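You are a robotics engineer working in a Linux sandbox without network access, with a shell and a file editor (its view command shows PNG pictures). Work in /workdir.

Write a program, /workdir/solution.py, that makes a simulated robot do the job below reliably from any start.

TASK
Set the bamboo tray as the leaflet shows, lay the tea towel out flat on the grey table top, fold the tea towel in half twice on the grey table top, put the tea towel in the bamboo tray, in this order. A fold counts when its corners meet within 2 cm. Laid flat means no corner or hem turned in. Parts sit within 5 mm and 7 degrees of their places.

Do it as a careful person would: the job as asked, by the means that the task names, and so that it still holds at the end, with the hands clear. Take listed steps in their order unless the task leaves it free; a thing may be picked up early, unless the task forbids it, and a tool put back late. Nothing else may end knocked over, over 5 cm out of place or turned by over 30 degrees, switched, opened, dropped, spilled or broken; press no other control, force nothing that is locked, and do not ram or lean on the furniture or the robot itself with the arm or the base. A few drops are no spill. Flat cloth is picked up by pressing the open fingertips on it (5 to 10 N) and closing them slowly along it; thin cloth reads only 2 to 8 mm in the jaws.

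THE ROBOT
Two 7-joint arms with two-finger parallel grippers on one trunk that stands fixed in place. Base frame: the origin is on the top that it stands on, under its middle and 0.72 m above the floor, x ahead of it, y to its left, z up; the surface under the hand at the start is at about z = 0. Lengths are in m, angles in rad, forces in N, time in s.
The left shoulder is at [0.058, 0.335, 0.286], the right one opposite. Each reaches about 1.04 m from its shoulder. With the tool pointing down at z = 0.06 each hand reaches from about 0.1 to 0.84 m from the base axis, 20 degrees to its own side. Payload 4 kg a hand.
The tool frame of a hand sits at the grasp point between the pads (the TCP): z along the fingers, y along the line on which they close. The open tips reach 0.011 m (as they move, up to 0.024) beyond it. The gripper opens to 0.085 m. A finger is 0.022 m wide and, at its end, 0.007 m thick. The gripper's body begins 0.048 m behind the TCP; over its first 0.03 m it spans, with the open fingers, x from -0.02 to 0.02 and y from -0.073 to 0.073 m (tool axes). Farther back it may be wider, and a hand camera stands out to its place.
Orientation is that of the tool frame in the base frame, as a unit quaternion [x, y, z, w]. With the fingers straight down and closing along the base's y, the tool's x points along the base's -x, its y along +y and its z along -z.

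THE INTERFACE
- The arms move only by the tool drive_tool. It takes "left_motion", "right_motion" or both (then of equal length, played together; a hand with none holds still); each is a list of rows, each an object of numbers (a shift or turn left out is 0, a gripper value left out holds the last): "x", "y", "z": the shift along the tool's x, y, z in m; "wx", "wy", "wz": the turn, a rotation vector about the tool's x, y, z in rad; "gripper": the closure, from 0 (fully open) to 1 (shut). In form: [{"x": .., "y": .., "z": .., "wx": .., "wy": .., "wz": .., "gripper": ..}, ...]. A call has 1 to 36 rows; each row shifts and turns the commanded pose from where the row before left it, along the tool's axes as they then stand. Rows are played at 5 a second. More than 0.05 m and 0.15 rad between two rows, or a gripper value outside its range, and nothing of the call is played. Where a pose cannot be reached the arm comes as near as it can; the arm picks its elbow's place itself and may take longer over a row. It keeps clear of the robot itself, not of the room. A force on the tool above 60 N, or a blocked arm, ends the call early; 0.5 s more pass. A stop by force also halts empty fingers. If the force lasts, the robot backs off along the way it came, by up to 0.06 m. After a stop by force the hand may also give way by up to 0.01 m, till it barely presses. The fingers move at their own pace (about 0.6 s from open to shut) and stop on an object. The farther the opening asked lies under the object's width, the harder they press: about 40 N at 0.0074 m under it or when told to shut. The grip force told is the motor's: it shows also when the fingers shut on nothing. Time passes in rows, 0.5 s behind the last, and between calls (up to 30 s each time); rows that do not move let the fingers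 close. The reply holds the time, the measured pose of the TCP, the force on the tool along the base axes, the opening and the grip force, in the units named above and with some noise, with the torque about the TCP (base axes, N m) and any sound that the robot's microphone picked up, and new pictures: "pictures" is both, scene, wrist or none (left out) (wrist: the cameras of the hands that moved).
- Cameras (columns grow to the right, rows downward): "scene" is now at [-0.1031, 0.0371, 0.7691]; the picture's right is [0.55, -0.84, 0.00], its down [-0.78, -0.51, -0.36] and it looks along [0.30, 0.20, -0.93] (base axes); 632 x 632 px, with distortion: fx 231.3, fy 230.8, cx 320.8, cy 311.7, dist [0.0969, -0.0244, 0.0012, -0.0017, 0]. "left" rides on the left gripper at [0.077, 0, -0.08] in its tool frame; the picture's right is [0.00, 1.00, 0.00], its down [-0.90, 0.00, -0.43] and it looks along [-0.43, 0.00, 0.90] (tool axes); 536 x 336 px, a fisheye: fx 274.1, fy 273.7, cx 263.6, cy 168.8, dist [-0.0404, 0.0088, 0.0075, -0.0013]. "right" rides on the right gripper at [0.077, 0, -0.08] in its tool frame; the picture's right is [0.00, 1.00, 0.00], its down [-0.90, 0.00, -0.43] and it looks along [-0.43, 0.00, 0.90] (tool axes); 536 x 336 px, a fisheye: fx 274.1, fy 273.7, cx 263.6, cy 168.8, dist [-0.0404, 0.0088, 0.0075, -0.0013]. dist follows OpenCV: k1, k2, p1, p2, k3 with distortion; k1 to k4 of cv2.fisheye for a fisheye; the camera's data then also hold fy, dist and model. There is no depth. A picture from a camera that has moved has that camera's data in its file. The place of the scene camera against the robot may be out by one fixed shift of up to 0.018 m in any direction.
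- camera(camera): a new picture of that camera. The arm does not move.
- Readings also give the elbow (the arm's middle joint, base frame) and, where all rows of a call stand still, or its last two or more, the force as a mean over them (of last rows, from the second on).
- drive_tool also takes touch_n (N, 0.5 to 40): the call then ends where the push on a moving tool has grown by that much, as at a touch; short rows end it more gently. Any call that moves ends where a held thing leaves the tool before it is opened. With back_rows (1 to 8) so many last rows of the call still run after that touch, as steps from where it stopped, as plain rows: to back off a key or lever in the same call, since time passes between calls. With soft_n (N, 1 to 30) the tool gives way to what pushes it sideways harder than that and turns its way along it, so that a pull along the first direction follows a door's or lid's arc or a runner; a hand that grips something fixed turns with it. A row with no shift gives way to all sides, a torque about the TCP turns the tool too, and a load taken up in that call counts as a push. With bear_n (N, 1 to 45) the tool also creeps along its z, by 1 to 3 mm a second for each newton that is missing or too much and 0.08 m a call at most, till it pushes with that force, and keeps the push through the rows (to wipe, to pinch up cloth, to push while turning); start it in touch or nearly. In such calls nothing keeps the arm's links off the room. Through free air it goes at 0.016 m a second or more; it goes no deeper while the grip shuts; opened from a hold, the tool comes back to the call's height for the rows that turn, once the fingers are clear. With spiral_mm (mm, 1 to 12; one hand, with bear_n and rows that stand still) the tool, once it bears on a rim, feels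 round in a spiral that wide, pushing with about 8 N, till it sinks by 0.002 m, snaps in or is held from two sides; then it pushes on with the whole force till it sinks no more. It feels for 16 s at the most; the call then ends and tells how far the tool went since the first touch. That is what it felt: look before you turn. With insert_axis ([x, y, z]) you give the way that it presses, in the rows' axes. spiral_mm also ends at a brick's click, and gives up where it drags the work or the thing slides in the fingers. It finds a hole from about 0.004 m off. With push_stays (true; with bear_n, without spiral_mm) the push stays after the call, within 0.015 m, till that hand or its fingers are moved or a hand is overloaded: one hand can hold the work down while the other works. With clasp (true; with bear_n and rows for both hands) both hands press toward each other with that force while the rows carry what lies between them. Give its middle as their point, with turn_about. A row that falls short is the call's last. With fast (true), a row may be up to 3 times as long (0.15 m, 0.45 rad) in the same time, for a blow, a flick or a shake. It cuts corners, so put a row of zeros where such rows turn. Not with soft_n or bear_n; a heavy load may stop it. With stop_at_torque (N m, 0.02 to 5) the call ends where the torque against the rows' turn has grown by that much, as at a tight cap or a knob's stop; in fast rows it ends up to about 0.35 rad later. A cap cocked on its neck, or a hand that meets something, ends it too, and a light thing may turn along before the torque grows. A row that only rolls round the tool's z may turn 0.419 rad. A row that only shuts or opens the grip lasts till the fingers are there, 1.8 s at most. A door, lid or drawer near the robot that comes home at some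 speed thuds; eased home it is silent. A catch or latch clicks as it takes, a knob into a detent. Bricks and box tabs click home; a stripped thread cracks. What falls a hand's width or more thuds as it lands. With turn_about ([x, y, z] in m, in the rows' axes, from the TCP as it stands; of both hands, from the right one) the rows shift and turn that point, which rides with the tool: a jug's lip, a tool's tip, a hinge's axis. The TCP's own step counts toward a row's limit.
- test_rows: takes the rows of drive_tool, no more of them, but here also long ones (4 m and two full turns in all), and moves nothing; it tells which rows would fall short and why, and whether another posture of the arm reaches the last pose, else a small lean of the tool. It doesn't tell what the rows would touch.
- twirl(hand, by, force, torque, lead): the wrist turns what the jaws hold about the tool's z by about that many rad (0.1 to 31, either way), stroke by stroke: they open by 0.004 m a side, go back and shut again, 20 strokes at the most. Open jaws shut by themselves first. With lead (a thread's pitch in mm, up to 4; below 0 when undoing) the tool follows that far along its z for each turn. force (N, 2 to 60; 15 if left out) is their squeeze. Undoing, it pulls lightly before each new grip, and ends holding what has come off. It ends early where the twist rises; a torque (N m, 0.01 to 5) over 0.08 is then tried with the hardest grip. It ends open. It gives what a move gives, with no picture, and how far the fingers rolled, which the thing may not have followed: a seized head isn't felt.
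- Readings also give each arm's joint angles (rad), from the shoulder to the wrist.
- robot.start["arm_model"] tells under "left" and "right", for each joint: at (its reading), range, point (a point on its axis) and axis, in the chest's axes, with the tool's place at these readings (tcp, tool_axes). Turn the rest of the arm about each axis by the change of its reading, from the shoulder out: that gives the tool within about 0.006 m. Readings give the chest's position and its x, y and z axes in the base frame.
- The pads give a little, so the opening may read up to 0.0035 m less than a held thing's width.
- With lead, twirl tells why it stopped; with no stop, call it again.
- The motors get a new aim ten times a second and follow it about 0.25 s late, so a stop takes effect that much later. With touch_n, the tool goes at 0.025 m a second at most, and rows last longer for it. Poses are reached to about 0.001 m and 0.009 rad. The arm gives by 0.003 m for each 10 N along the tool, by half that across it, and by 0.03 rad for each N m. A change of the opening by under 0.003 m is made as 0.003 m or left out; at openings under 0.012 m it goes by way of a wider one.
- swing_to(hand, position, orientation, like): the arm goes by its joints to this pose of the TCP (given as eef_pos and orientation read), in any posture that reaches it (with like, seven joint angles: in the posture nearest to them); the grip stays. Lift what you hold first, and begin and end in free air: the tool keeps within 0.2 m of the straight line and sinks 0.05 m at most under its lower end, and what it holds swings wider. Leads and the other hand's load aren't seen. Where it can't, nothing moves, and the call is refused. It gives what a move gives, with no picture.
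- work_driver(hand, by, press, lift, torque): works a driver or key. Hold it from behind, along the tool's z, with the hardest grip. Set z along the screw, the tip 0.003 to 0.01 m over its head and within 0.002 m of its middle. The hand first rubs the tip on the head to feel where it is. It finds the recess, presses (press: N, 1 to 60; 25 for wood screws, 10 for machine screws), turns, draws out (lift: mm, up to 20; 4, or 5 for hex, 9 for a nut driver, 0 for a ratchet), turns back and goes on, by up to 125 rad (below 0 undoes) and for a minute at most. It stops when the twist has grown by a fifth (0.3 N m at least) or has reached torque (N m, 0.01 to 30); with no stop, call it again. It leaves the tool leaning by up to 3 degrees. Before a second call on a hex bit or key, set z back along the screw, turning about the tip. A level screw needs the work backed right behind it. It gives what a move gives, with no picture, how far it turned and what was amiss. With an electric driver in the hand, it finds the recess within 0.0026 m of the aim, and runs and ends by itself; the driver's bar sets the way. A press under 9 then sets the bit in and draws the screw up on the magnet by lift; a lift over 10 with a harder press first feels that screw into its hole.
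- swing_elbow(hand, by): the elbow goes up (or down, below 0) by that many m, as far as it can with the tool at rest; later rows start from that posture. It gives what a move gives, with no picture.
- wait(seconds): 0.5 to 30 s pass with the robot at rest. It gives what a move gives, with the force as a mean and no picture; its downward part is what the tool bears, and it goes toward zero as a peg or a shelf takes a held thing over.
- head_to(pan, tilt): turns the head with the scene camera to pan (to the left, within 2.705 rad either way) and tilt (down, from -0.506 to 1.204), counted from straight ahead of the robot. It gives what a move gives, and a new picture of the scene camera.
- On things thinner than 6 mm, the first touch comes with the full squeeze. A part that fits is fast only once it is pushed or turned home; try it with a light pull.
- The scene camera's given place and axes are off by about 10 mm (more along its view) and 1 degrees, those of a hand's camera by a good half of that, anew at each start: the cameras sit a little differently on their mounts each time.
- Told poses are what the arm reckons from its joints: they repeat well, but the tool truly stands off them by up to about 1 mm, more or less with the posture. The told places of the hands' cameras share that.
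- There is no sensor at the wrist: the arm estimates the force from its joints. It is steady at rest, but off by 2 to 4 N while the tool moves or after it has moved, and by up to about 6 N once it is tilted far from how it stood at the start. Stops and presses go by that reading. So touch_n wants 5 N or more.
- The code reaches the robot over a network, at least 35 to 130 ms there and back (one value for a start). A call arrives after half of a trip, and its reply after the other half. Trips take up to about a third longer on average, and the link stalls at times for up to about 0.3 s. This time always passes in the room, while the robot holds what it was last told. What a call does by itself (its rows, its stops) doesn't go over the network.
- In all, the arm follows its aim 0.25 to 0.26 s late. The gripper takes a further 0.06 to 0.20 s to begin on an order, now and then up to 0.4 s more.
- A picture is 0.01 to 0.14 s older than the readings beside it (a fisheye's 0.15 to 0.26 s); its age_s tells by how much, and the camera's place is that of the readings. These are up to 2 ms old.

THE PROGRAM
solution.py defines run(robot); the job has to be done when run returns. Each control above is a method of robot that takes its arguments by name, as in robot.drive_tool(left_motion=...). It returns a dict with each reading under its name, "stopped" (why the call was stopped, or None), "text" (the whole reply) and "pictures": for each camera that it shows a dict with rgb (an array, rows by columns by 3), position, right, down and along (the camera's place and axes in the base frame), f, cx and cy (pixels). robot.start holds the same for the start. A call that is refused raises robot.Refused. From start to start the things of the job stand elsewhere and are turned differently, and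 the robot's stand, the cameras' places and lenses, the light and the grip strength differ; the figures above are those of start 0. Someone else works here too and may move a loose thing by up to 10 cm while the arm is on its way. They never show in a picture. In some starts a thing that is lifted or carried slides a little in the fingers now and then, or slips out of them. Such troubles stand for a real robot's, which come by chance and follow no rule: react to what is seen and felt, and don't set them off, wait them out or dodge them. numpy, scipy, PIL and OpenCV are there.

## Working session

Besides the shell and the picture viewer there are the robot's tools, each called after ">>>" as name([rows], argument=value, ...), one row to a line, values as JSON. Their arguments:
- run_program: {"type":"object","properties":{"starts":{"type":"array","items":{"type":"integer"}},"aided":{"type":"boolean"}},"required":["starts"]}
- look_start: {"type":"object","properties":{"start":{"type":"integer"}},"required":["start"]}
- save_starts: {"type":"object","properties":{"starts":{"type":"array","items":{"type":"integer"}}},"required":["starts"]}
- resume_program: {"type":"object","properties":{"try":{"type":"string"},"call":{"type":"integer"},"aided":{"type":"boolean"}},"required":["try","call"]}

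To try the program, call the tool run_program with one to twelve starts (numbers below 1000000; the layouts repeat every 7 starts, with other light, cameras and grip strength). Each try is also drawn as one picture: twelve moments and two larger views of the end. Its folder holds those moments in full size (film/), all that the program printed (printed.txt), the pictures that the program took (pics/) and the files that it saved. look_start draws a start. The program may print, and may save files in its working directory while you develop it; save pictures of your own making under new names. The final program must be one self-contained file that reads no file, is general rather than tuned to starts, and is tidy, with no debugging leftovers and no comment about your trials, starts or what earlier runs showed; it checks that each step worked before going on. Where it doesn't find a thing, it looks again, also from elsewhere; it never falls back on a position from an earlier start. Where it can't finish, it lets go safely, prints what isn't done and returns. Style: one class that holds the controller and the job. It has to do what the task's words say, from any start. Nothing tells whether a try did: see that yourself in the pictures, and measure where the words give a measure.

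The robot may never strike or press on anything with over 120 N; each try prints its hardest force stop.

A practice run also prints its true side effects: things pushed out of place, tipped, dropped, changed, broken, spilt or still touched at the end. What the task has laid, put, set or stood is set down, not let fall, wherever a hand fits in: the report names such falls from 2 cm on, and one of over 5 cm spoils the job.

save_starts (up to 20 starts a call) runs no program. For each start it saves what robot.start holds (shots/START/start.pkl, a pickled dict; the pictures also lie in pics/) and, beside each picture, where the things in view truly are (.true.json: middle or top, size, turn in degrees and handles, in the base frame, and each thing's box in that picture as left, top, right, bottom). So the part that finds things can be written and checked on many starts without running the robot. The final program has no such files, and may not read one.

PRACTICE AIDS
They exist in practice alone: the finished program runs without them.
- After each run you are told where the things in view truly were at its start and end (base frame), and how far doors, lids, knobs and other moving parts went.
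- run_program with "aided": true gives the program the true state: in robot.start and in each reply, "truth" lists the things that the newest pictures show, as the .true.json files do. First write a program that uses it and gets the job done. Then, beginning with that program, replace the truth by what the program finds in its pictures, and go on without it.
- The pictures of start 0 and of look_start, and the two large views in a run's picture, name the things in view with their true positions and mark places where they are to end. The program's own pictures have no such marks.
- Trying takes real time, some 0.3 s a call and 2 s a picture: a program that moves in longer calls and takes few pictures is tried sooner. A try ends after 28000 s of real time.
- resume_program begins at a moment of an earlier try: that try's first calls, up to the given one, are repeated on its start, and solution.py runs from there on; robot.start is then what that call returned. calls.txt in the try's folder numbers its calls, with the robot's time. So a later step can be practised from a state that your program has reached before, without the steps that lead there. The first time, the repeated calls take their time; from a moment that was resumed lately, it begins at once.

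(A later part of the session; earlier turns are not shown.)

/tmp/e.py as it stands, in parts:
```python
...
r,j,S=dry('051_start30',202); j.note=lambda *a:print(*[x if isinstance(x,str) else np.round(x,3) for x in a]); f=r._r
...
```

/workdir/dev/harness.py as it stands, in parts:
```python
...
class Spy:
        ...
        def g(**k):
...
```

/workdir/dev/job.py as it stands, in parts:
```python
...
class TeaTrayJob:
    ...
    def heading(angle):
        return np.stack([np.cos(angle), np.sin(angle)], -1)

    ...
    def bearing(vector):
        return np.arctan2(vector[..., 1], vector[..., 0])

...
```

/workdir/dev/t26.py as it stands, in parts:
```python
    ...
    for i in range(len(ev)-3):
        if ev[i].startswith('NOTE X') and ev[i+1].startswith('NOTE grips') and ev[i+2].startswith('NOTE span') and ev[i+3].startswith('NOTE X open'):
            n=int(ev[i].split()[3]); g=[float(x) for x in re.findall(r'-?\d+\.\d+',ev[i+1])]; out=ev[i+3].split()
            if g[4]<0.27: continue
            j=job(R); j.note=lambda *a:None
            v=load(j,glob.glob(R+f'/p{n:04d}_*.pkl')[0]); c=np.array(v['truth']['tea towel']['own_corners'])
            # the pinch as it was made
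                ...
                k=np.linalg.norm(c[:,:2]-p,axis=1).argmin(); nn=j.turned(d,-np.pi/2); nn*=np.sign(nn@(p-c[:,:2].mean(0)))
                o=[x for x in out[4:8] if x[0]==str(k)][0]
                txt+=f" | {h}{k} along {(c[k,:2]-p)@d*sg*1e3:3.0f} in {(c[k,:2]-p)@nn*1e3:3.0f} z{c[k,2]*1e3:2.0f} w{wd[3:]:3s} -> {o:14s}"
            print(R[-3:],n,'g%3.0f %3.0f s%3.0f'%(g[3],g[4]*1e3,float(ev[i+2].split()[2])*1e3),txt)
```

```bash
cd /workdir; python3 - <<'EOF'
s=open('dev/t26.py').read()
s=s.replace("print(R[-3:],n,","print('OVER' if nn@j.heading(j.bearing(d)-np.pi/2)>0 else 'SAME',R[-12:].replace('_start',':'),n,")
s=s.replace("and ev[i+3].startswith('NOTE X open'):","and ev[i+3].startswith('NOTE X'):")
s=s.replace("if g[4]<0.27: continue","if g[4]<0.21 or g[4]>0.345: continue")
s=s.replace("o=[x for x in out[4:8] if x[0]==str(k)][0]","o=[x for x in out[4:8] if x[0]==str(k)][0] if out[2]=='open' else 'shut '+out[4]")
s=s.replace("c=np.array(v['truth']['tea towel']['own_corners'])","c=np.array(v['truth']['tea towel']['own_corners']); op=v['truth']['tea towel']['lies_open']")
s=s.replace("'g%3.0f","op,'g%3.0f")
open('dev/t26.py','w').write(s)
EOF
python3 dev/t26.py 11 055 056 057 058 062 066 2>&1 > /tmp/t26.txt | tail -3; grep -c OVER /tmp/t26.txt; grep SAME /tmp/t26.txt | sort -k4,4r | cut -c1-170; echo; grep OVER /tmp/t26.txt | grep -E '\*[-0-9/]+/z[1-3] ' | cut -c1-170
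```

```text
224
SAME /057:93 297 1.0 g 91 311 s318  | L3 along  21 in  13 z 1 w028 -> 3*0/-0/z1      | R0 along  23 in  18 z 1 w028 -> 0*0/-1/z1     
SAME /056:79 363 0.99 g 94 319 s323  | L3 along  19 in  12 z 8 w067 -> 3*6/2/z13      | R0 along  21 in  10 z 9 w019 -> 0*-0/-4/z9    
SAME /056:81 315 0.99 g 98 288 s290  | L3 along  28 in  11 z14 w024 -> 3*13/1/z14     | R0 along  36 in  19 z 7 w024 -> 0*-1/2/z5     
SAME /057:86 315 0.99 g  4 312 s319  | L2 along  24 in  10 z13 w027 -> 2*1/3/z7       | R1 along  21 in   9 z 9 w032 -> 1*3/1/z9      
SAME /057:90 307 0.99 g -1 316 s324  | L2 along  23 in  12 z17 w019 -> 2*4/3/z13      | R1 along  24 in   8 z14 w032 -> 1*2/2/z11     
SAME 058:104 462 0.99 g 90 234 s236  | L2 along  21 in  18 z 8 w023 -> 2*13/17/z1     | R3 along  21 in  15 z 1 w027 -> 3*2/3/z1      
SAME /056:74 355 0.98 g -4 313 s324  | L1 along  20 in  18 z 1 w024 -> 1*0/-2/z1      | R2 along   8 in   8 z24 w02  -> 2*2/-0/z9     
SAME /057:97 261 0.98 g  0 312 s316  | L2 along  20 in  18 z 1 w032 -> 2*1/1/z1       | R1 along  25 in  13 z 8 w027 -> 1*-0/3/z7     
SAME 058:104 479 0.98 g 90 308 s316  | L3 along  24 in  16 z 1 w027 -> 3*-0/1/z1      | R0 along  23 in  17 z 2 w027 -> 0*0/-1/z1     
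SAME 058:102 311 0.97 g 89 232 s232  | L3 along  22 in  11 z 1 w023 -> 3*3/2/z1       | R2 along  19 in  15 z 8 w023 -> 2*2/0/z3      
SAME 058:109 399 0.96 g -8 309 s321  | L1 along  22 in  22 z 1 w026 -> 1*-1/-1/z1     | R2 along  20 in  16 z 1 w023 -> 2*4/3/z1      
SAME 058:103 595 0.95 g 95 234 s246  | L0 along  18 in  20 z11 w024 -> 0*-3/1/z5      | R1 along  17 in   4 z15 w019 -> 1*5/-1/z13    
SAME 062:112 301 0.93 g  4 313 s316  | L2 along  23 in  15 z 8 w02  -> 2*4/2/z9       | R1 along  22 in   9 z15 w065 -> 1*3/0/z10     
SAME 058:102 282 0.92 g 98 293 s302  | L0 along  41 in  18 z11 w023 -> 0*16/26/z1     | R3 along  21 in  17 z 1 w023 -> 3*7/4/z1      
SAME /057:95 417 0.9 g 86 311 s327  | L3 along  13 in   9 z12 w065 -> 3*9/-2/z9      | R0 along  24 in  18 z 8 w079 -> 0*-3/1/z7     
SAME /057:96 250 0.9 g 95 235 s238  | L1 along  14 in  14 z14 w03  -> 1*0/5/z3       | R0 along  22 in  13 z13 w03  -> 0*4/7/z12     
SAME 058:104 444 0.9 g  1 294 s299  | L1 along  15 in  18 z 1 w027 -> shut 0.99      | R2 along  25 in  10 z16 w023 -> shut 0.99     
SAME 058:108 423 0.87 g  5 259 s260  | L2 along -23 in -13 z 1 w036 -> shut 0.87      | R1 along  22 in  13 z 9 w02  -> shut 0.87     
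SAME 058:108 441 0.87 g  3 270 s271  | L2 along -20 in -21 z 2 w116 -> shut 0.85      | R1 along  24 in  13 z 8 w02  -> shut 0.85     
SAME /056:79 427 0.86 g 95 297 s307  | L1 along  -2 in  -4 z11 w043 -> shut 0.86      | R2 along  19 in  13 z 1 w079 -> shut 0.86     
SAME 058:108 406 0.86 g  1 257 s262  | L2 along -24 in -17 z 5 w036 -> shut 0.87      | R1 along  21 in  11 z11 w033 -> shut 0.87     
SAME 066:128 295 0.86 g 30 230 s429  | L0 along  29 in  56 z 1 w022 -> shut 0.58      | R3 along  15 in -56 z 2 w03  -> shut 0.58     
SAME /055:69 249 0.85 g 99 220 s222  | L0 along -33 in  21 z17 w08  -> shut 0.83      | R3 along  72 in  20 z 8 w026 -> shut 0.83     
SAME 058:108 388 0.85 g -7 258 s266  | L2 along -37 in -13 z 1 w036 -> shut 0.86      | R1 along  23 in   9 z14 w02  -> shut 0.86     
SAME 058:108 458 0.85 g  3 268 s269  | L2 along -35 in  -6 z 3 w073 -> shut 0.85      | R1 along  18 in  14 z 7 w026 -> shut 0.85     
SAME 058:108 476 0.85 g 90 233 s238  | L1 along  20 in  16 z 5 w059 -> 1*-0/2/z1      | R0 along  -7 in  20 z 1 w04  -> 0*24/24/z1    
SAME /055:69 266 0.83 g 84 216 s211  | L1 along -24 in   5 z 5 w045 -> shut 0.73      | R2 along  78 in  11 z 1 w026 -> shut 0.73     
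SAME /056:76 283 0.81 g -5 257 s273  | L0 along -33 in  23 z20 w081 -> shut 0.79      | R3 along  36 in   8 z14 w019 -> shut 0.79     
SAME /056:75 367 0.8 g 97 286 s306  | L3 along  -7 in  18 z22 w029 -> shut 0.84      | R0 along  40 in   9 z 4 w025 -> shut 0.84     
SAME /057:93 280 0.8 g 99 233 s234  | L2 along  20 in  18 z 6 w028 -> 2*-1/1/z1      | R3 along  23 in  13 z 1 w028 -> 3*4/1/z1      
SAME /057:92 411 0.76 g102 306 s319  | L1 along  21 in   5 z 9 w028 -> shut 0.95      | R2 along  25 in  13 z 5 w028 -> shut 0.95     
SAME 058:105 426 0.76 g 10 287 s314  | L3 along  24 in  16 z 1 w027 -> 3*1/-1/z1      | R0 along  28 in  24 z 3 w023 -> 0*1/-3/z1     
SAME /056:76 412 0.73 g 95 311 s330  | L3 along  17 in  11 z 1 w076 -> 3*3/-1/z1      | R0 along  22 in  15 z 5 w027 -> 0*-2/-9/z8    
SAME /057:95 249 0.73 g 95 305 s311  | L3 along  -5 in  22 z14 w04  -> shut 0.97      | R0 along  22 in  14 z 6 w048 -> shut 0.97     
SAME /057:97 428 0.73 g  0 226 s230  | L0 along  23 in -31 z 2 w023 -> shut 0.7       | R3 along  24 in  12 z 5 w027 -> shut 0.7      
SAME /057:97 446 0.7 g100 211 s199  | L3 along  24 in   6 z 1 w013 -> shut 0.53      | R2 along  -4 in  17 z 1 w021 -> shut 0.53     
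SAME 058:108 355 0.65 g 33 340 s370  | L2 along -68 in -39 z 5 w036 -> shut 0.6       | R0 along  30 in  27 z10 w073 -> shut 0.6      
SAME /057:89 452 0.62 g 98 235 s241  | L1 along  23 in  15 z 3 w024 -> 1*-1/1/z1      | R0 along  23 in  16 z 4 w027 -> 0*17/-18/z1   
SAME 066:128 313 0.58 g 78 263 s370  | L3 along -22 in -59 z11 w022 -> shut 0.39      | R1 along  54 in  -8 z 4 w015 -> shut 0.39     
SAME /056:81 265 0.54 g 50 337 s379  | L3 along -72 in  42 z 1 w024 -> shut 0.76      | R0 along  18 in -17 z 1 w027 -> shut 0.76     
SAME /056:85 295 0.53 g 18 335 s362  | L1 along  34 in  -6 z25 w035 -> shut 0.73      | R3 along -30 in -111 z 2 w032 -> shut 0.73     
SAME 058:107 450 0.52 g  8 289 s298  | L2 along  10 in -15 z54 w036 -> 2*9/1/z20      | R1 along  16 in  10 z 6 w02  -> 1*4/4/z3      
SAME /058:98 543 0.48 g 34 338 s381  | L2 along   1 in -42 z 8 w083 -> shut 0.62      | R0 along  29 in -17 z 1 w032 -> shut 0.62     
SAME 058:109 503 0.48 g 93 230 s233  | L0 along  18 in  -5 z 1 w026 -> 0*-1/-0/z1     | R1 along  24 in  15 z 3 w026 -> 1*2/4/z1      
SAME /056:77 440 0.47 g -1 256 s339  | L2 along  21 in   9 z 9 w024 -> shut 0.52      | R1 along   2 in  23 z10 w055 -> shut 0.52     
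SAME /056:79 330 0.47 g 35 337 s381  | L1 along  27 in   2 z 1 w019 -> shut 0.54      | R3 along  44 in  13 z26 w043 -> shut 0.54     
SAME 062:115 371 0.47 g 64 331 s390  | L3 along   5 in   8 z23 w024 -> shut 0.53      | R1 along  37 in  -9 z 1 w019 -> shut 0.53     
SAME /055:63 263 0.46 g -7 247 s246  | L2 along  17 in  16 z11 w036 -> shut 0.87      | R3 along   9 in  16 z12 w031 -> shut 0.87     
SAME /056:75 322 0.46 g 43 344 s386  | L2 along  19 in  -6 z 1 w032 -> shut 0.55      | R0 along -65 in  -9 z 1 w036 -> shut 0.55     
SAME /056:77 339 0.44 g  4 290 s299  | L0 along -63 in  34 z 1 w084 -> shut 0.41      | R3 along  19 in -107 z13 w029 -> shut 0.41     
SAME /056:79 252 0.44 g  0 318 s330  | L3 along   6 in -14 z 9 w029 -> shut 0.7       | R0 along  18 in -20 z 1 w036 -> shut 0.7      
SAME /056:77 374 0.43 g  3 269 s271  | L0 along -73 in  -6 z 1 w04  -> shut 0.42      | R3 along  33 in -106 z14 w029 -> shut 0.42     
SAME /056:77 305 0.42 g 46 295 s310  | L0 along -129 in  41 z 4 w033 -> shut 0.42      | R2 along  26 in -96 z 6 w068 -> shut 0.42     
SAME /056:77 322 0.42 g -5 282 s295  | L0 along -94 in  37 z 2 w029 -> shut 0.44      | R3 along  18 in -113 z16 w033 -> shut 0.44     
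SAME /056:77 391 0.42 g  5 292 s297  | L0 along -60 in   4 z 1 w103 -> shut 0.41      | R3 along  19 in -106 z16 w035 -> shut 0.41     
SAME /056:83 333 0.42 g  1 308 s324  | L3 along  24 in -10 z 2 w035 -> shut 0.39      | R0 along  18 in   4 z 1 w019 -> shut 0.39     
SAME /057:97 411 0.42 g-11 236 s248  | L0 along -45 in -25 z 1 w032 -> shut 0.73      | R3 along  12 in  14 z12 w105 -> shut 0.73     
SAME /056:77 357 0.41 g  5 278 s280  | L0 along -68 in -18 z 1 w077 -> shut 0.43      | R3 along  35 in -106 z13 w02  -> shut 0.43     
SAME /056:81 249 0.41 g-18 305 s355  | L3 along -15 in 103 z11 w024 -> shut 0.54      | R0 along  23 in -44 z 3 w088 -> shut 0.54     
SAME 058:102 248 0.4 g 52 291 s387  | L1 along  -8 in  12 z15 w09  -> shut 0.54      | R3 along  33 in -59 z 1 w031 -> shut 0.54     
SAME 058:103 369 0.36 g 75 249 s258  | L2 along -30 in -10 z10 w029 -> shut 0.8       | R1 along  22 in  10 z10 w041 -> shut 0.8      
SAME 058:105 382 0.36 g 60 325 s383  | L2 along  43 in -32 z15 w061 -> shut 0.42      | R1 along -24 in -25 z34 w036 -> shut 0.42     
SAME /056:84 402 0.35 g 48 341 s396  | L0 along   1 in  28 z21 w032 -> shut 0.52      | R2 along  12 in  16 z 1 w032 -> shut 0.52     

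OVER /055:63 279 0.87 g 97 238 s235  | L1 along  61 in  14 z 6 w025 -> 1*16/-10/z1    | R2 along  59 in  15 z 7 w076 -> 2*11/-4/z1    
OVER /055:66 248 0.87 g 98 237 s237  | L3 along  55 in  32 z 1 w021 -> 3*4/-3/z6      | R0 along  61 in  -7 z 1 w016 -> 0*-2/-2/z1    
OVER /055:71 293 0.92 g -3 246 s246  | L1 along  22 in   3 z14 w02  -> 1*1/0/z2       | R2 along  75 in   8 z 5 w027 -> 2*5/-2/z1     
OVER /056:74 338 0.49 g  8 259 s280  | L1 along  19 in   9 z13 w02  -> 1*-1/-1/z1     | R2 along  26 in   0 z12 w027 -> 2*14/6/z24    
OVER /056:77 250 0.84 g  8 309 s309  | L3 along   9 in  15 z 3 w024 -> 3*16/-1/z15    | R0 along  35 in  14 z 1 w024 -> 0*0/-4/z3     
OVER /056:78 267 0.91 g 11 326 s333  | L3 along  13 in  11 z10 w02  -> 3*0/-3/z1      | R0 along  22 in  15 z 1 w023 -> 0*0/-6/z12    
OVER /056:79 346 0.54 g -5 229 s231  | L2 along  17 in   7 z11 w036 -> 2*-1/-2/z3     | R3 along  25 in   1 z 7 w019 -> 3*2/2/z8      
OVER /056:80 330 0.84 g  8 324 s326  | L1 along  16 in  23 z 9 w015 -> 1*-2/-2/z1     | R2 along  18 in   9 z13 w022 -> 2*18/17/z1    
OVER /056:80 364 0.99 g -3 295 s296  | L1 along  18 in  17 z 2 w056 -> 1*7/7/z1       | R2 along  23 in  10 z18 w03  -> 2*6/4/z1      
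OVER /056:83 250 0.89 g  4 319 s325  | L3 along  16 in  13 z 4 w024 -> 3*1/-1/z2      | R0 along  22 in  15 z 1 w027 -> 0*0/-7/z12    
OVER /056:84 337 0.83 g  5 294 s299  | L1 along  20 in   9 z19 w02  -> 1*-2/-7/z1     | R2 along  32 in  11 z 9 w023 -> 2*16/18/z1    
OVER /056:85 249 0.88 g 10 327 s334  | L3 along  11 in  12 z 4 w023 -> 3*3/-5/z1      | R0 along  20 in  11 z 5 w084 -> 0*2/-3/z1     
OVER /056:85 362 0.86 g -6 295 s296  | L0 along  33 in  10 z10 w029 -> 0*-1/2/z2      | R3 along  27 in  20 z 1 w023 -> 3*16/-8/z19   
OVER /056:85 387 1.0 g  0 276 s275  | L1 along  33 in  13 z15 w029 -> 1*-1/-3/z1     | R2 along  29 in  17 z 1 w029 -> 2*3/1/z7      
OVER /056:85 421 0.89 g  8 313 s322  | L1 along  25 in  11 z10 w029 -> 1*-3/-4/z1     | R2 along  17 in  14 z 1 w035 -> 2*4/1/z12     
OVER /057:88 233 0.59 g 80 313 s313  | L2 along  23 in   7 z11 w026 -> 2*0/1/z1       | R1 along  21 in  13 z 1 w026 -> 1*3/-3/z14    
OVER /057:88 383 0.59 g 10 312 s315  | L1 along  21 in  11 z 9 w023 -> 1*-2/-2/z1     | R2 along  18 in   9 z 9 w026 -> 2*9/5/z16     
OVER /057:88 417 0.87 g  6 304 s306  | L1 along  24 in  16 z 3 w079 -> 1*14/-4/z11    | R2 along  19 in  18 z 4 w116 -> 2*6/8/z3      
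OVER /057:89 287 0.58 g 76 308 s314  | L2 along  23 in   5 z 1 w024 -> 2*2/0/z1       | R1 along  22 in  12 z 1 w027 -> 1*5/-2/z12    
OVER /057:91 246 0.57 g 94 233 s244  | L2 along  20 in  12 z 6 w016 -> 2*1/6/z1       | R3 along  19 in  12 z 1 w024 -> 3*7/-4/z15    
OVER /057:97 232 0.57 g 76 311 s313  | L2 along  22 in   3 z 1 w023 -> 2*2/-1/z1      | R1 along  22 in  10 z 1 w023 -> 1*3/-2/z13    
OVER 058:103 232 0.59 g 95 239 s242  | L2 along  13 in  22 z 1 w017 -> 2*2/3/z1       | R3 along  22 in  12 z 1 w024 -> 3*5/-3/z13    
OVER 058:103 641 1.0 g -3 312 s330  | L1 along  22 in  13 z 1 w019 -> 1*3/-2/z12     | R2 along  17 in  13 z17 w019 -> 2*3/1/z3      
OVER 058:104 427 0.73 g 20 256 s270  | L1 along  31 in  10 z35 w027 -> 1*8/-8/z1      | R2 along  23 in  11 z 2 w027 -> 2*5/-4/z16    
OVER 058:105 232 0.58 g 75 293 s315  | L2 along  21 in   8 z10 w036 -> 2*-2/1/z1      | R1 along  19 in  14 z 7 w023 -> 1*8/9/z1      
OVER 058:105 515 0.74 g -1 311 s327  | L1 along  22 in  14 z 7 w027 -> 1*-2/-3/z2     | R2 along  -5 in  11 z26 w027 -> 2*23/9/z1     
OVER 058:109 382 0.46 g-22 300 s311  | L1 along  22 in  11 z11 w026 -> 1*-4/-3/z1     | R2 along  15 in  22 z 5 w023 -> 2*4/4/z1      
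OVER /058:98 412 0.53 g 78 300 s329  | L1 along  16 in  17 z 1 w032 -> 1*4/-6/z1      | R2 along  13 in  11 z17 w027 -> 2*8/1/z1      
OVER 066:128 388 0.76 g 13 243 s248  | L1 along  14 in  12 z12 w03  -> 1*2/-9/z3      | R0 along  20 in  20 z 2 w03  -> 0*1/-3/z15    
OVER 066:128 422 1.0 g  4 309 s312  | L0 along  23 in  41 z 1 w022 -> 0*-3/3/z1      | R3 along  21 in  16 z 1 w022 -> 3*5/-1/z13    
OVER 066:132 300 0.56 g 80 302 s318  | L2 along  21 in   7 z 6 w032 -> 2*2/3/z9       | R1 along  18 in  13 z 8 w024 -> 1*6/7/z1      
```

```bash
cd /workdir; wc -l src/*; cat src/00_head* src/05_init* src/10_motion*
```

```text
   19 src/00_head.py
   45 src/05_init.py
  178 src/10_motion.py
  114 src/20_camera.py
   51 src/25_table.py
   89 src/30_tray.py
  265 src/35_rings.py
   35 src/40_board.py
  193 src/50_cloth.py
  286 src/55_spread.py
  158 src/60_fold.py
   83 src/80_job.py
    4 src/90_run.py
 1520 total
"""Sets a tea tasting tray as its leaflet shows, then spreads, folds and stows the tea towel.

A pose is [x, y, z, yaw, lean_x, lean_y] in the base frame: the fingers point down, the hand's
camera stands out toward yaw, and the fingertips are tipped along the lean vector (rad).
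"""
from itertools import combinations, takewhile

import cv2
import numpy as np
from scipy import ndimage
from scipy.optimize import least_squares
from scipy.sparse.csgraph import connected_components
from scipy.spatial.transform import Rotation

UP = np.array([0.0, 0.0, 1.0])
HANDS = ("left", "right")


class TeaTrayJob:
    WRIST = 0.31

    # The tray in its own axes: half sides, heights, and the wells from the largest to the smallest.
    TRAY = np.array([0.13, 0.16])
    RIM, BLOCK, FLOOR = 0.024, 0.018, 0.006
    WELLS = np.array([[-0.0931, 0.1155], [-0.0143, 0.1155], [0.0534, 0.1155], [0.1063, 0.1155]])
    WELL_RADII = (0.0288, 0.0208, 0.0167, 0.0116)
    RECESS = np.array([0.0, -0.041])
    BOARD = np.array([0.115, 0.075])

    # The parts in the leaflet's order. A part is known by the circles (rings) that it shows at the
    # height rim; it is gripped with the fingertips depth below its top, and ends with its foot at seat.
    PARTS = {
        "cup": dict(height=0.062, rim=0.062, rings=(0.0283, 0.024), grip=0.055, depth=0.03, well=0, seat=0.006),
        "infuser": dict(height=0.052, rim=0.052, rings=(0.029, 0.0272), grip=0.058, depth=0.013, well=0, seat=0.026,
                        into="cup"),
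        "lid": dict(height=0.029, rim=0.011, rings=(0.0293,), grip=0.0156, depth=0.014, well=0, seat=0.071,
                    into="infuser"),
        "bowl": dict(height=0.042, rim=0.042, rings=(0.029, 0.026), grip=0.0565, depth=0.018, well=1, seat=0.006,
                     tint=(-1.0, 2.0, -1.0)),
        "jar": dict(height=0.052, rim=0.051, rings=(0.015,), grip=0.031, depth=0.026, well=2, seat=0.006),
        "timer": dict(height=0.072, rim=0.072, rings=(0.0108,), grip=0.022, depth=0.028, well=3, seat=0.006,
                      tint=(-0.5, 0.0, 0.5)),
    }

    # The towel's stripes cross in a lattice of this pitch and count, and run on to a hem by one of these margins.
    PITCH, LATTICE, MARGINS = 0.04, (9, 7), np.array([0.0145, 0.026])
    # The pixel of the towel's maps, and the opening for a pinch.
    PIXEL, PINCH = 0.002, 0.038

    def __init__(self, robot):
        self.robot = robot
        self.state = robot.start
        self.arms = robot.start["arm_model"]
        self.mounts = {camera: np.zeros(6) for camera in HANDS + ("scene",)}
        self.edge = None
        self.tray = None
        self.board = None
        self.board_home = None
        self.loose = {}
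        self.placed = []
        self.held = []
        self.deeper = 0.0
        self.random = np.random.default_rng(0)

    # ------------------------------------------------------------------ geometry

    @staticmethod
    def wrap(angle):
        return (angle + np.pi) % (2 * np.pi) - np.pi

    @staticmethod
    def heading(angle):
        return np.stack([np.cos(angle), np.sin(angle)], -1)

    @staticmethod
    def bearing(vector):
        return np.arctan2(vector[..., 1], vector[..., 0])

    @staticmethod
    def turned(points, angle):
        c, s = np.cos(angle), np.sin(angle)
        return np.asarray(points, float) @ np.array([[c, s], [-s, c]])

    @staticmethod
    def lifted(points, z):
        points = np.asarray(points, float)
        return np.concatenate([points, np.broadcast_to(z, points.shape[:-1])[..., None]], -1)

    @staticmethod
    def pose(xy, z, yaw, lean=(0.0, 0.0)):
        return np.array([xy[0], xy[1], z, yaw, lean[0], lean[1]], float)

    @staticmethod
    def raised(pose, by):
        return pose + [0, 0, by, 0, 0, 0]

    @staticmethod
    def tool_axes(pose):
        c, s = np.cos(pose[3]), np.sin(pose[3])
        upright = np.array([[c, s, 0], [s, -c, 0], [0, 0, -1]])
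        return Rotation.from_rotvec([pose[5], -pose[4], 0]).as_matrix() @ upright

    @staticmethod
    def tip_reach(width):
        """How far the fingertips stand out beyond the TCP at this opening."""
        return 0.024 - 0.013 * (width / 0.085) ** 2.6

    # ------------------------------------------------------------------ arms

    def here(self, hand):
        axes = Rotation.from_quat(self.state[hand + "_orientation"]).as_matrix()
        lean = axes[:2, 2] / np.sinc(np.arccos(np.clip(-axes[2, 2], -1, 1)) / np.pi)
        upright = Rotation.from_rotvec([-lean[1], lean[0], 0]).as_matrix() @ axes
        return np.r_[self.state[hand + "_eef_pos"], self.bearing(upright[:, 0]), lean]

    def width(self, hand):
        return self.state[hand + "_width"]

    def foot(self, hand):
        """Where the arm stands on the table."""
        return np.add(self.arms[hand]["point"][0], self.state["chest position"])[:2]

    def outward(self, hand, pose):
        """The bearing of the wrist from the arm's foot."""
        return self.bearing(pose[:2] - self.WRIST * self.tool_axes(pose)[:2, 2] - self.foot(hand))

    def forward_kinematics(self, hand, joints):
        arm = self.arms[hand]
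        turn, shift = np.eye(3), np.array(self.state["chest position"], float)
        points, axes = [], []
        for point, axis, rest, angle in zip(arm["point"], arm["axis"], arm["at"], joints):
            points.append(turn @ point + shift)
            axes.append(turn @ axis)
            turn = turn @ cv2.Rodrigues(np.multiply(axis, angle - rest))[0]
            shift = points[-1] - turn @ point
        return turn @ arm["tcp"] + shift, turn @ np.transpose(arm["tool_axes"]), np.array(points), np.array(axes)

    def posture(self, hand, pose):
        """Joint angles that reach the pose with the elbow up, or None."""
        sense, out = self.arms[hand]["axis"][0][2], self.outward(hand, pose)
        joints = np.array([sense * out, 0.6, 0, 1.5, 0, 1.0, sense * self.wrap(pose[3] - out)])
        low, high = np.transpose(self.arms[hand]["range"])
        wanted = self.tool_axes(pose)
        for _ in range(30):
            tcp, tool, points, axes = self.forward_kinematics(hand, joints)
            error = np.r_[pose[:3] - tcp, 0.3 * Rotation.from_matrix(wanted @ tool.T).as_rotvec()]
            if np.linalg.norm(error) < 1e-3:
                return joints
            jacobian = np.vstack([np.cross(axes, tcp - points).T, 0.3 * axes.T])
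            jacobian[:, 2] = 0
            joints += jacobian.T @ np.linalg.solve(jacobian @ jacobian.T + 1e-3 * np.eye(6), error)
            joints = np.clip(joints, low + 0.03, high - 0.03)
        return None

    def reachable(self, hand, pose, level=False):
        """The pose, leaned as little as the arm needs to reach it; if level, both fingertips stay equally high."""
        away = self.heading(self.bearing(pose[:2] - self.foot(hand)))
        if np.linalg.norm(pose[:2] - self.foot(hand)) < 0.35:
            away = -away
        if level:
            away = self.heading(pose[3]) * np.sign(away @ self.heading(pose[3]))
        for lean in np.arange(0, 0.3 if level else 1.1, 0.04):
            leaned = pose + np.r_[0, 0, 0, 0, lean * away]
            if self.posture(hand, leaned) is not None:
                return leaned
        return pose

    def unwound(self, hand, poses):
        """The present pose and the given ones, with yaws that keep the last joint off its stops."""
        path = [self.here(hand)]
        out = self.outward(hand, path[0])
        joint = self.arms[hand]["axis"][0][2] * self.state[hand + "_joint angles"][6]
        twist = joint + self.wrap(path[0][3] - out - joint)
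        for pose in poses:
            new_out = self.outward(hand, pose)
            new_twist = self.wrap(pose[3] - new_out)
            path.append(np.r_[pose[:3], path[-1][3] + new_twist - twist + self.wrap(new_out - out), pose[4:]])
            out, twist = new_out, new_twist

    def drive(self, rows, **options):
        """Plays rows for one hand or both; False if the robot stopped early."""
        for first in range(0, len(next(iter(rows.values()))), 36):
            motion = {hand + "_motion": part[first:first + 36] for hand, part in rows.items()}
            self.state = self.robot.drive_tool(**motion, **options)
            if self.state["stopped"]:
                return False
        return True

    def follow(self, ways, step=0.04, opening=None, gradually=False, **options):
        """Takes each hand in ways through its poses, in step with the other, by at most step a row."""
        paths = {hand: self.unwound(hand, poses) for hand, poses in ways.items()}
        legs = np.diff(list(paths.values()), axis=1)
        needed = np.maximum(np.linalg.norm(legs[..., :3], axis=-1) / step,
                            np.linalg.norm(legs[..., 3:], axis=-1) / min(0.13, 4 * step))
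        counts = np.maximum(1, np.ceil(needed.max(0))).astype(int)
        rows = {}
        for hand, path in paths.items():
            poses = [path[0]]
            for start, end, count in zip(path, path[1:], counts):
                poses.extend(np.linspace(start, end, count + 1)[1:])
            rows[hand] = []
            for start, end in zip(poses, poses[1:]):
                axes = self.tool_axes(start)
                turn = Rotation.from_matrix(axes.T @ self.tool_axes(end)).as_rotvec()
                values = np.r_[axes.T @ (end - start)[:3], turn].tolist()
                rows[hand].append(dict(zip(("x", "y", "z", "wx", "wy", "wz"), values)))
            if opening is not None:
                widths = np.linspace(self.width(hand), opening, len(poses) if gradually else 2)[1:]
                for row, width in zip(rows[hand], widths):
                    row["gripper"] = self.closure(width)
        return self.drive(rows, **options)

    def move(self, hand, *poses, **options):
        return self.follow({hand: poses}, **options)

    def miss(self, hand, pose):
        return np.linalg.norm(self.here(hand)[:3] - pose[:3])

    def swing(self, hand, pose):
        """Goes to a pose in free air by the joints, which also brings the elbow up."""
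        joints = self.posture(hand, pose)
        if joints is None:
            return False
        try:
            self.state = self.robot.swing_to(
                hand=hand, position=pose[:3].tolist(), like=joints.tolist(),
                orientation=Rotation.from_matrix(self.tool_axes(pose)).as_quat().tolist())
        except self.robot.Refused:
            return False
        return self.miss(hand, pose) < 0.01

    @staticmethod
    def closure(opening):
        return float(np.clip(1 - opening / 0.085, 0, 1))

    def set_opening(self, hands, opening, rows=1):
        """Opens or shuts the fingers, the more slowly the more rows it is spread over."""
        motion = {hand: [{"gripper": self.closure(width)}
                         for width in np.linspace(self.width(hand), opening, rows + 1)[1:]] for hand in hands}
        self.drive(motion)
```

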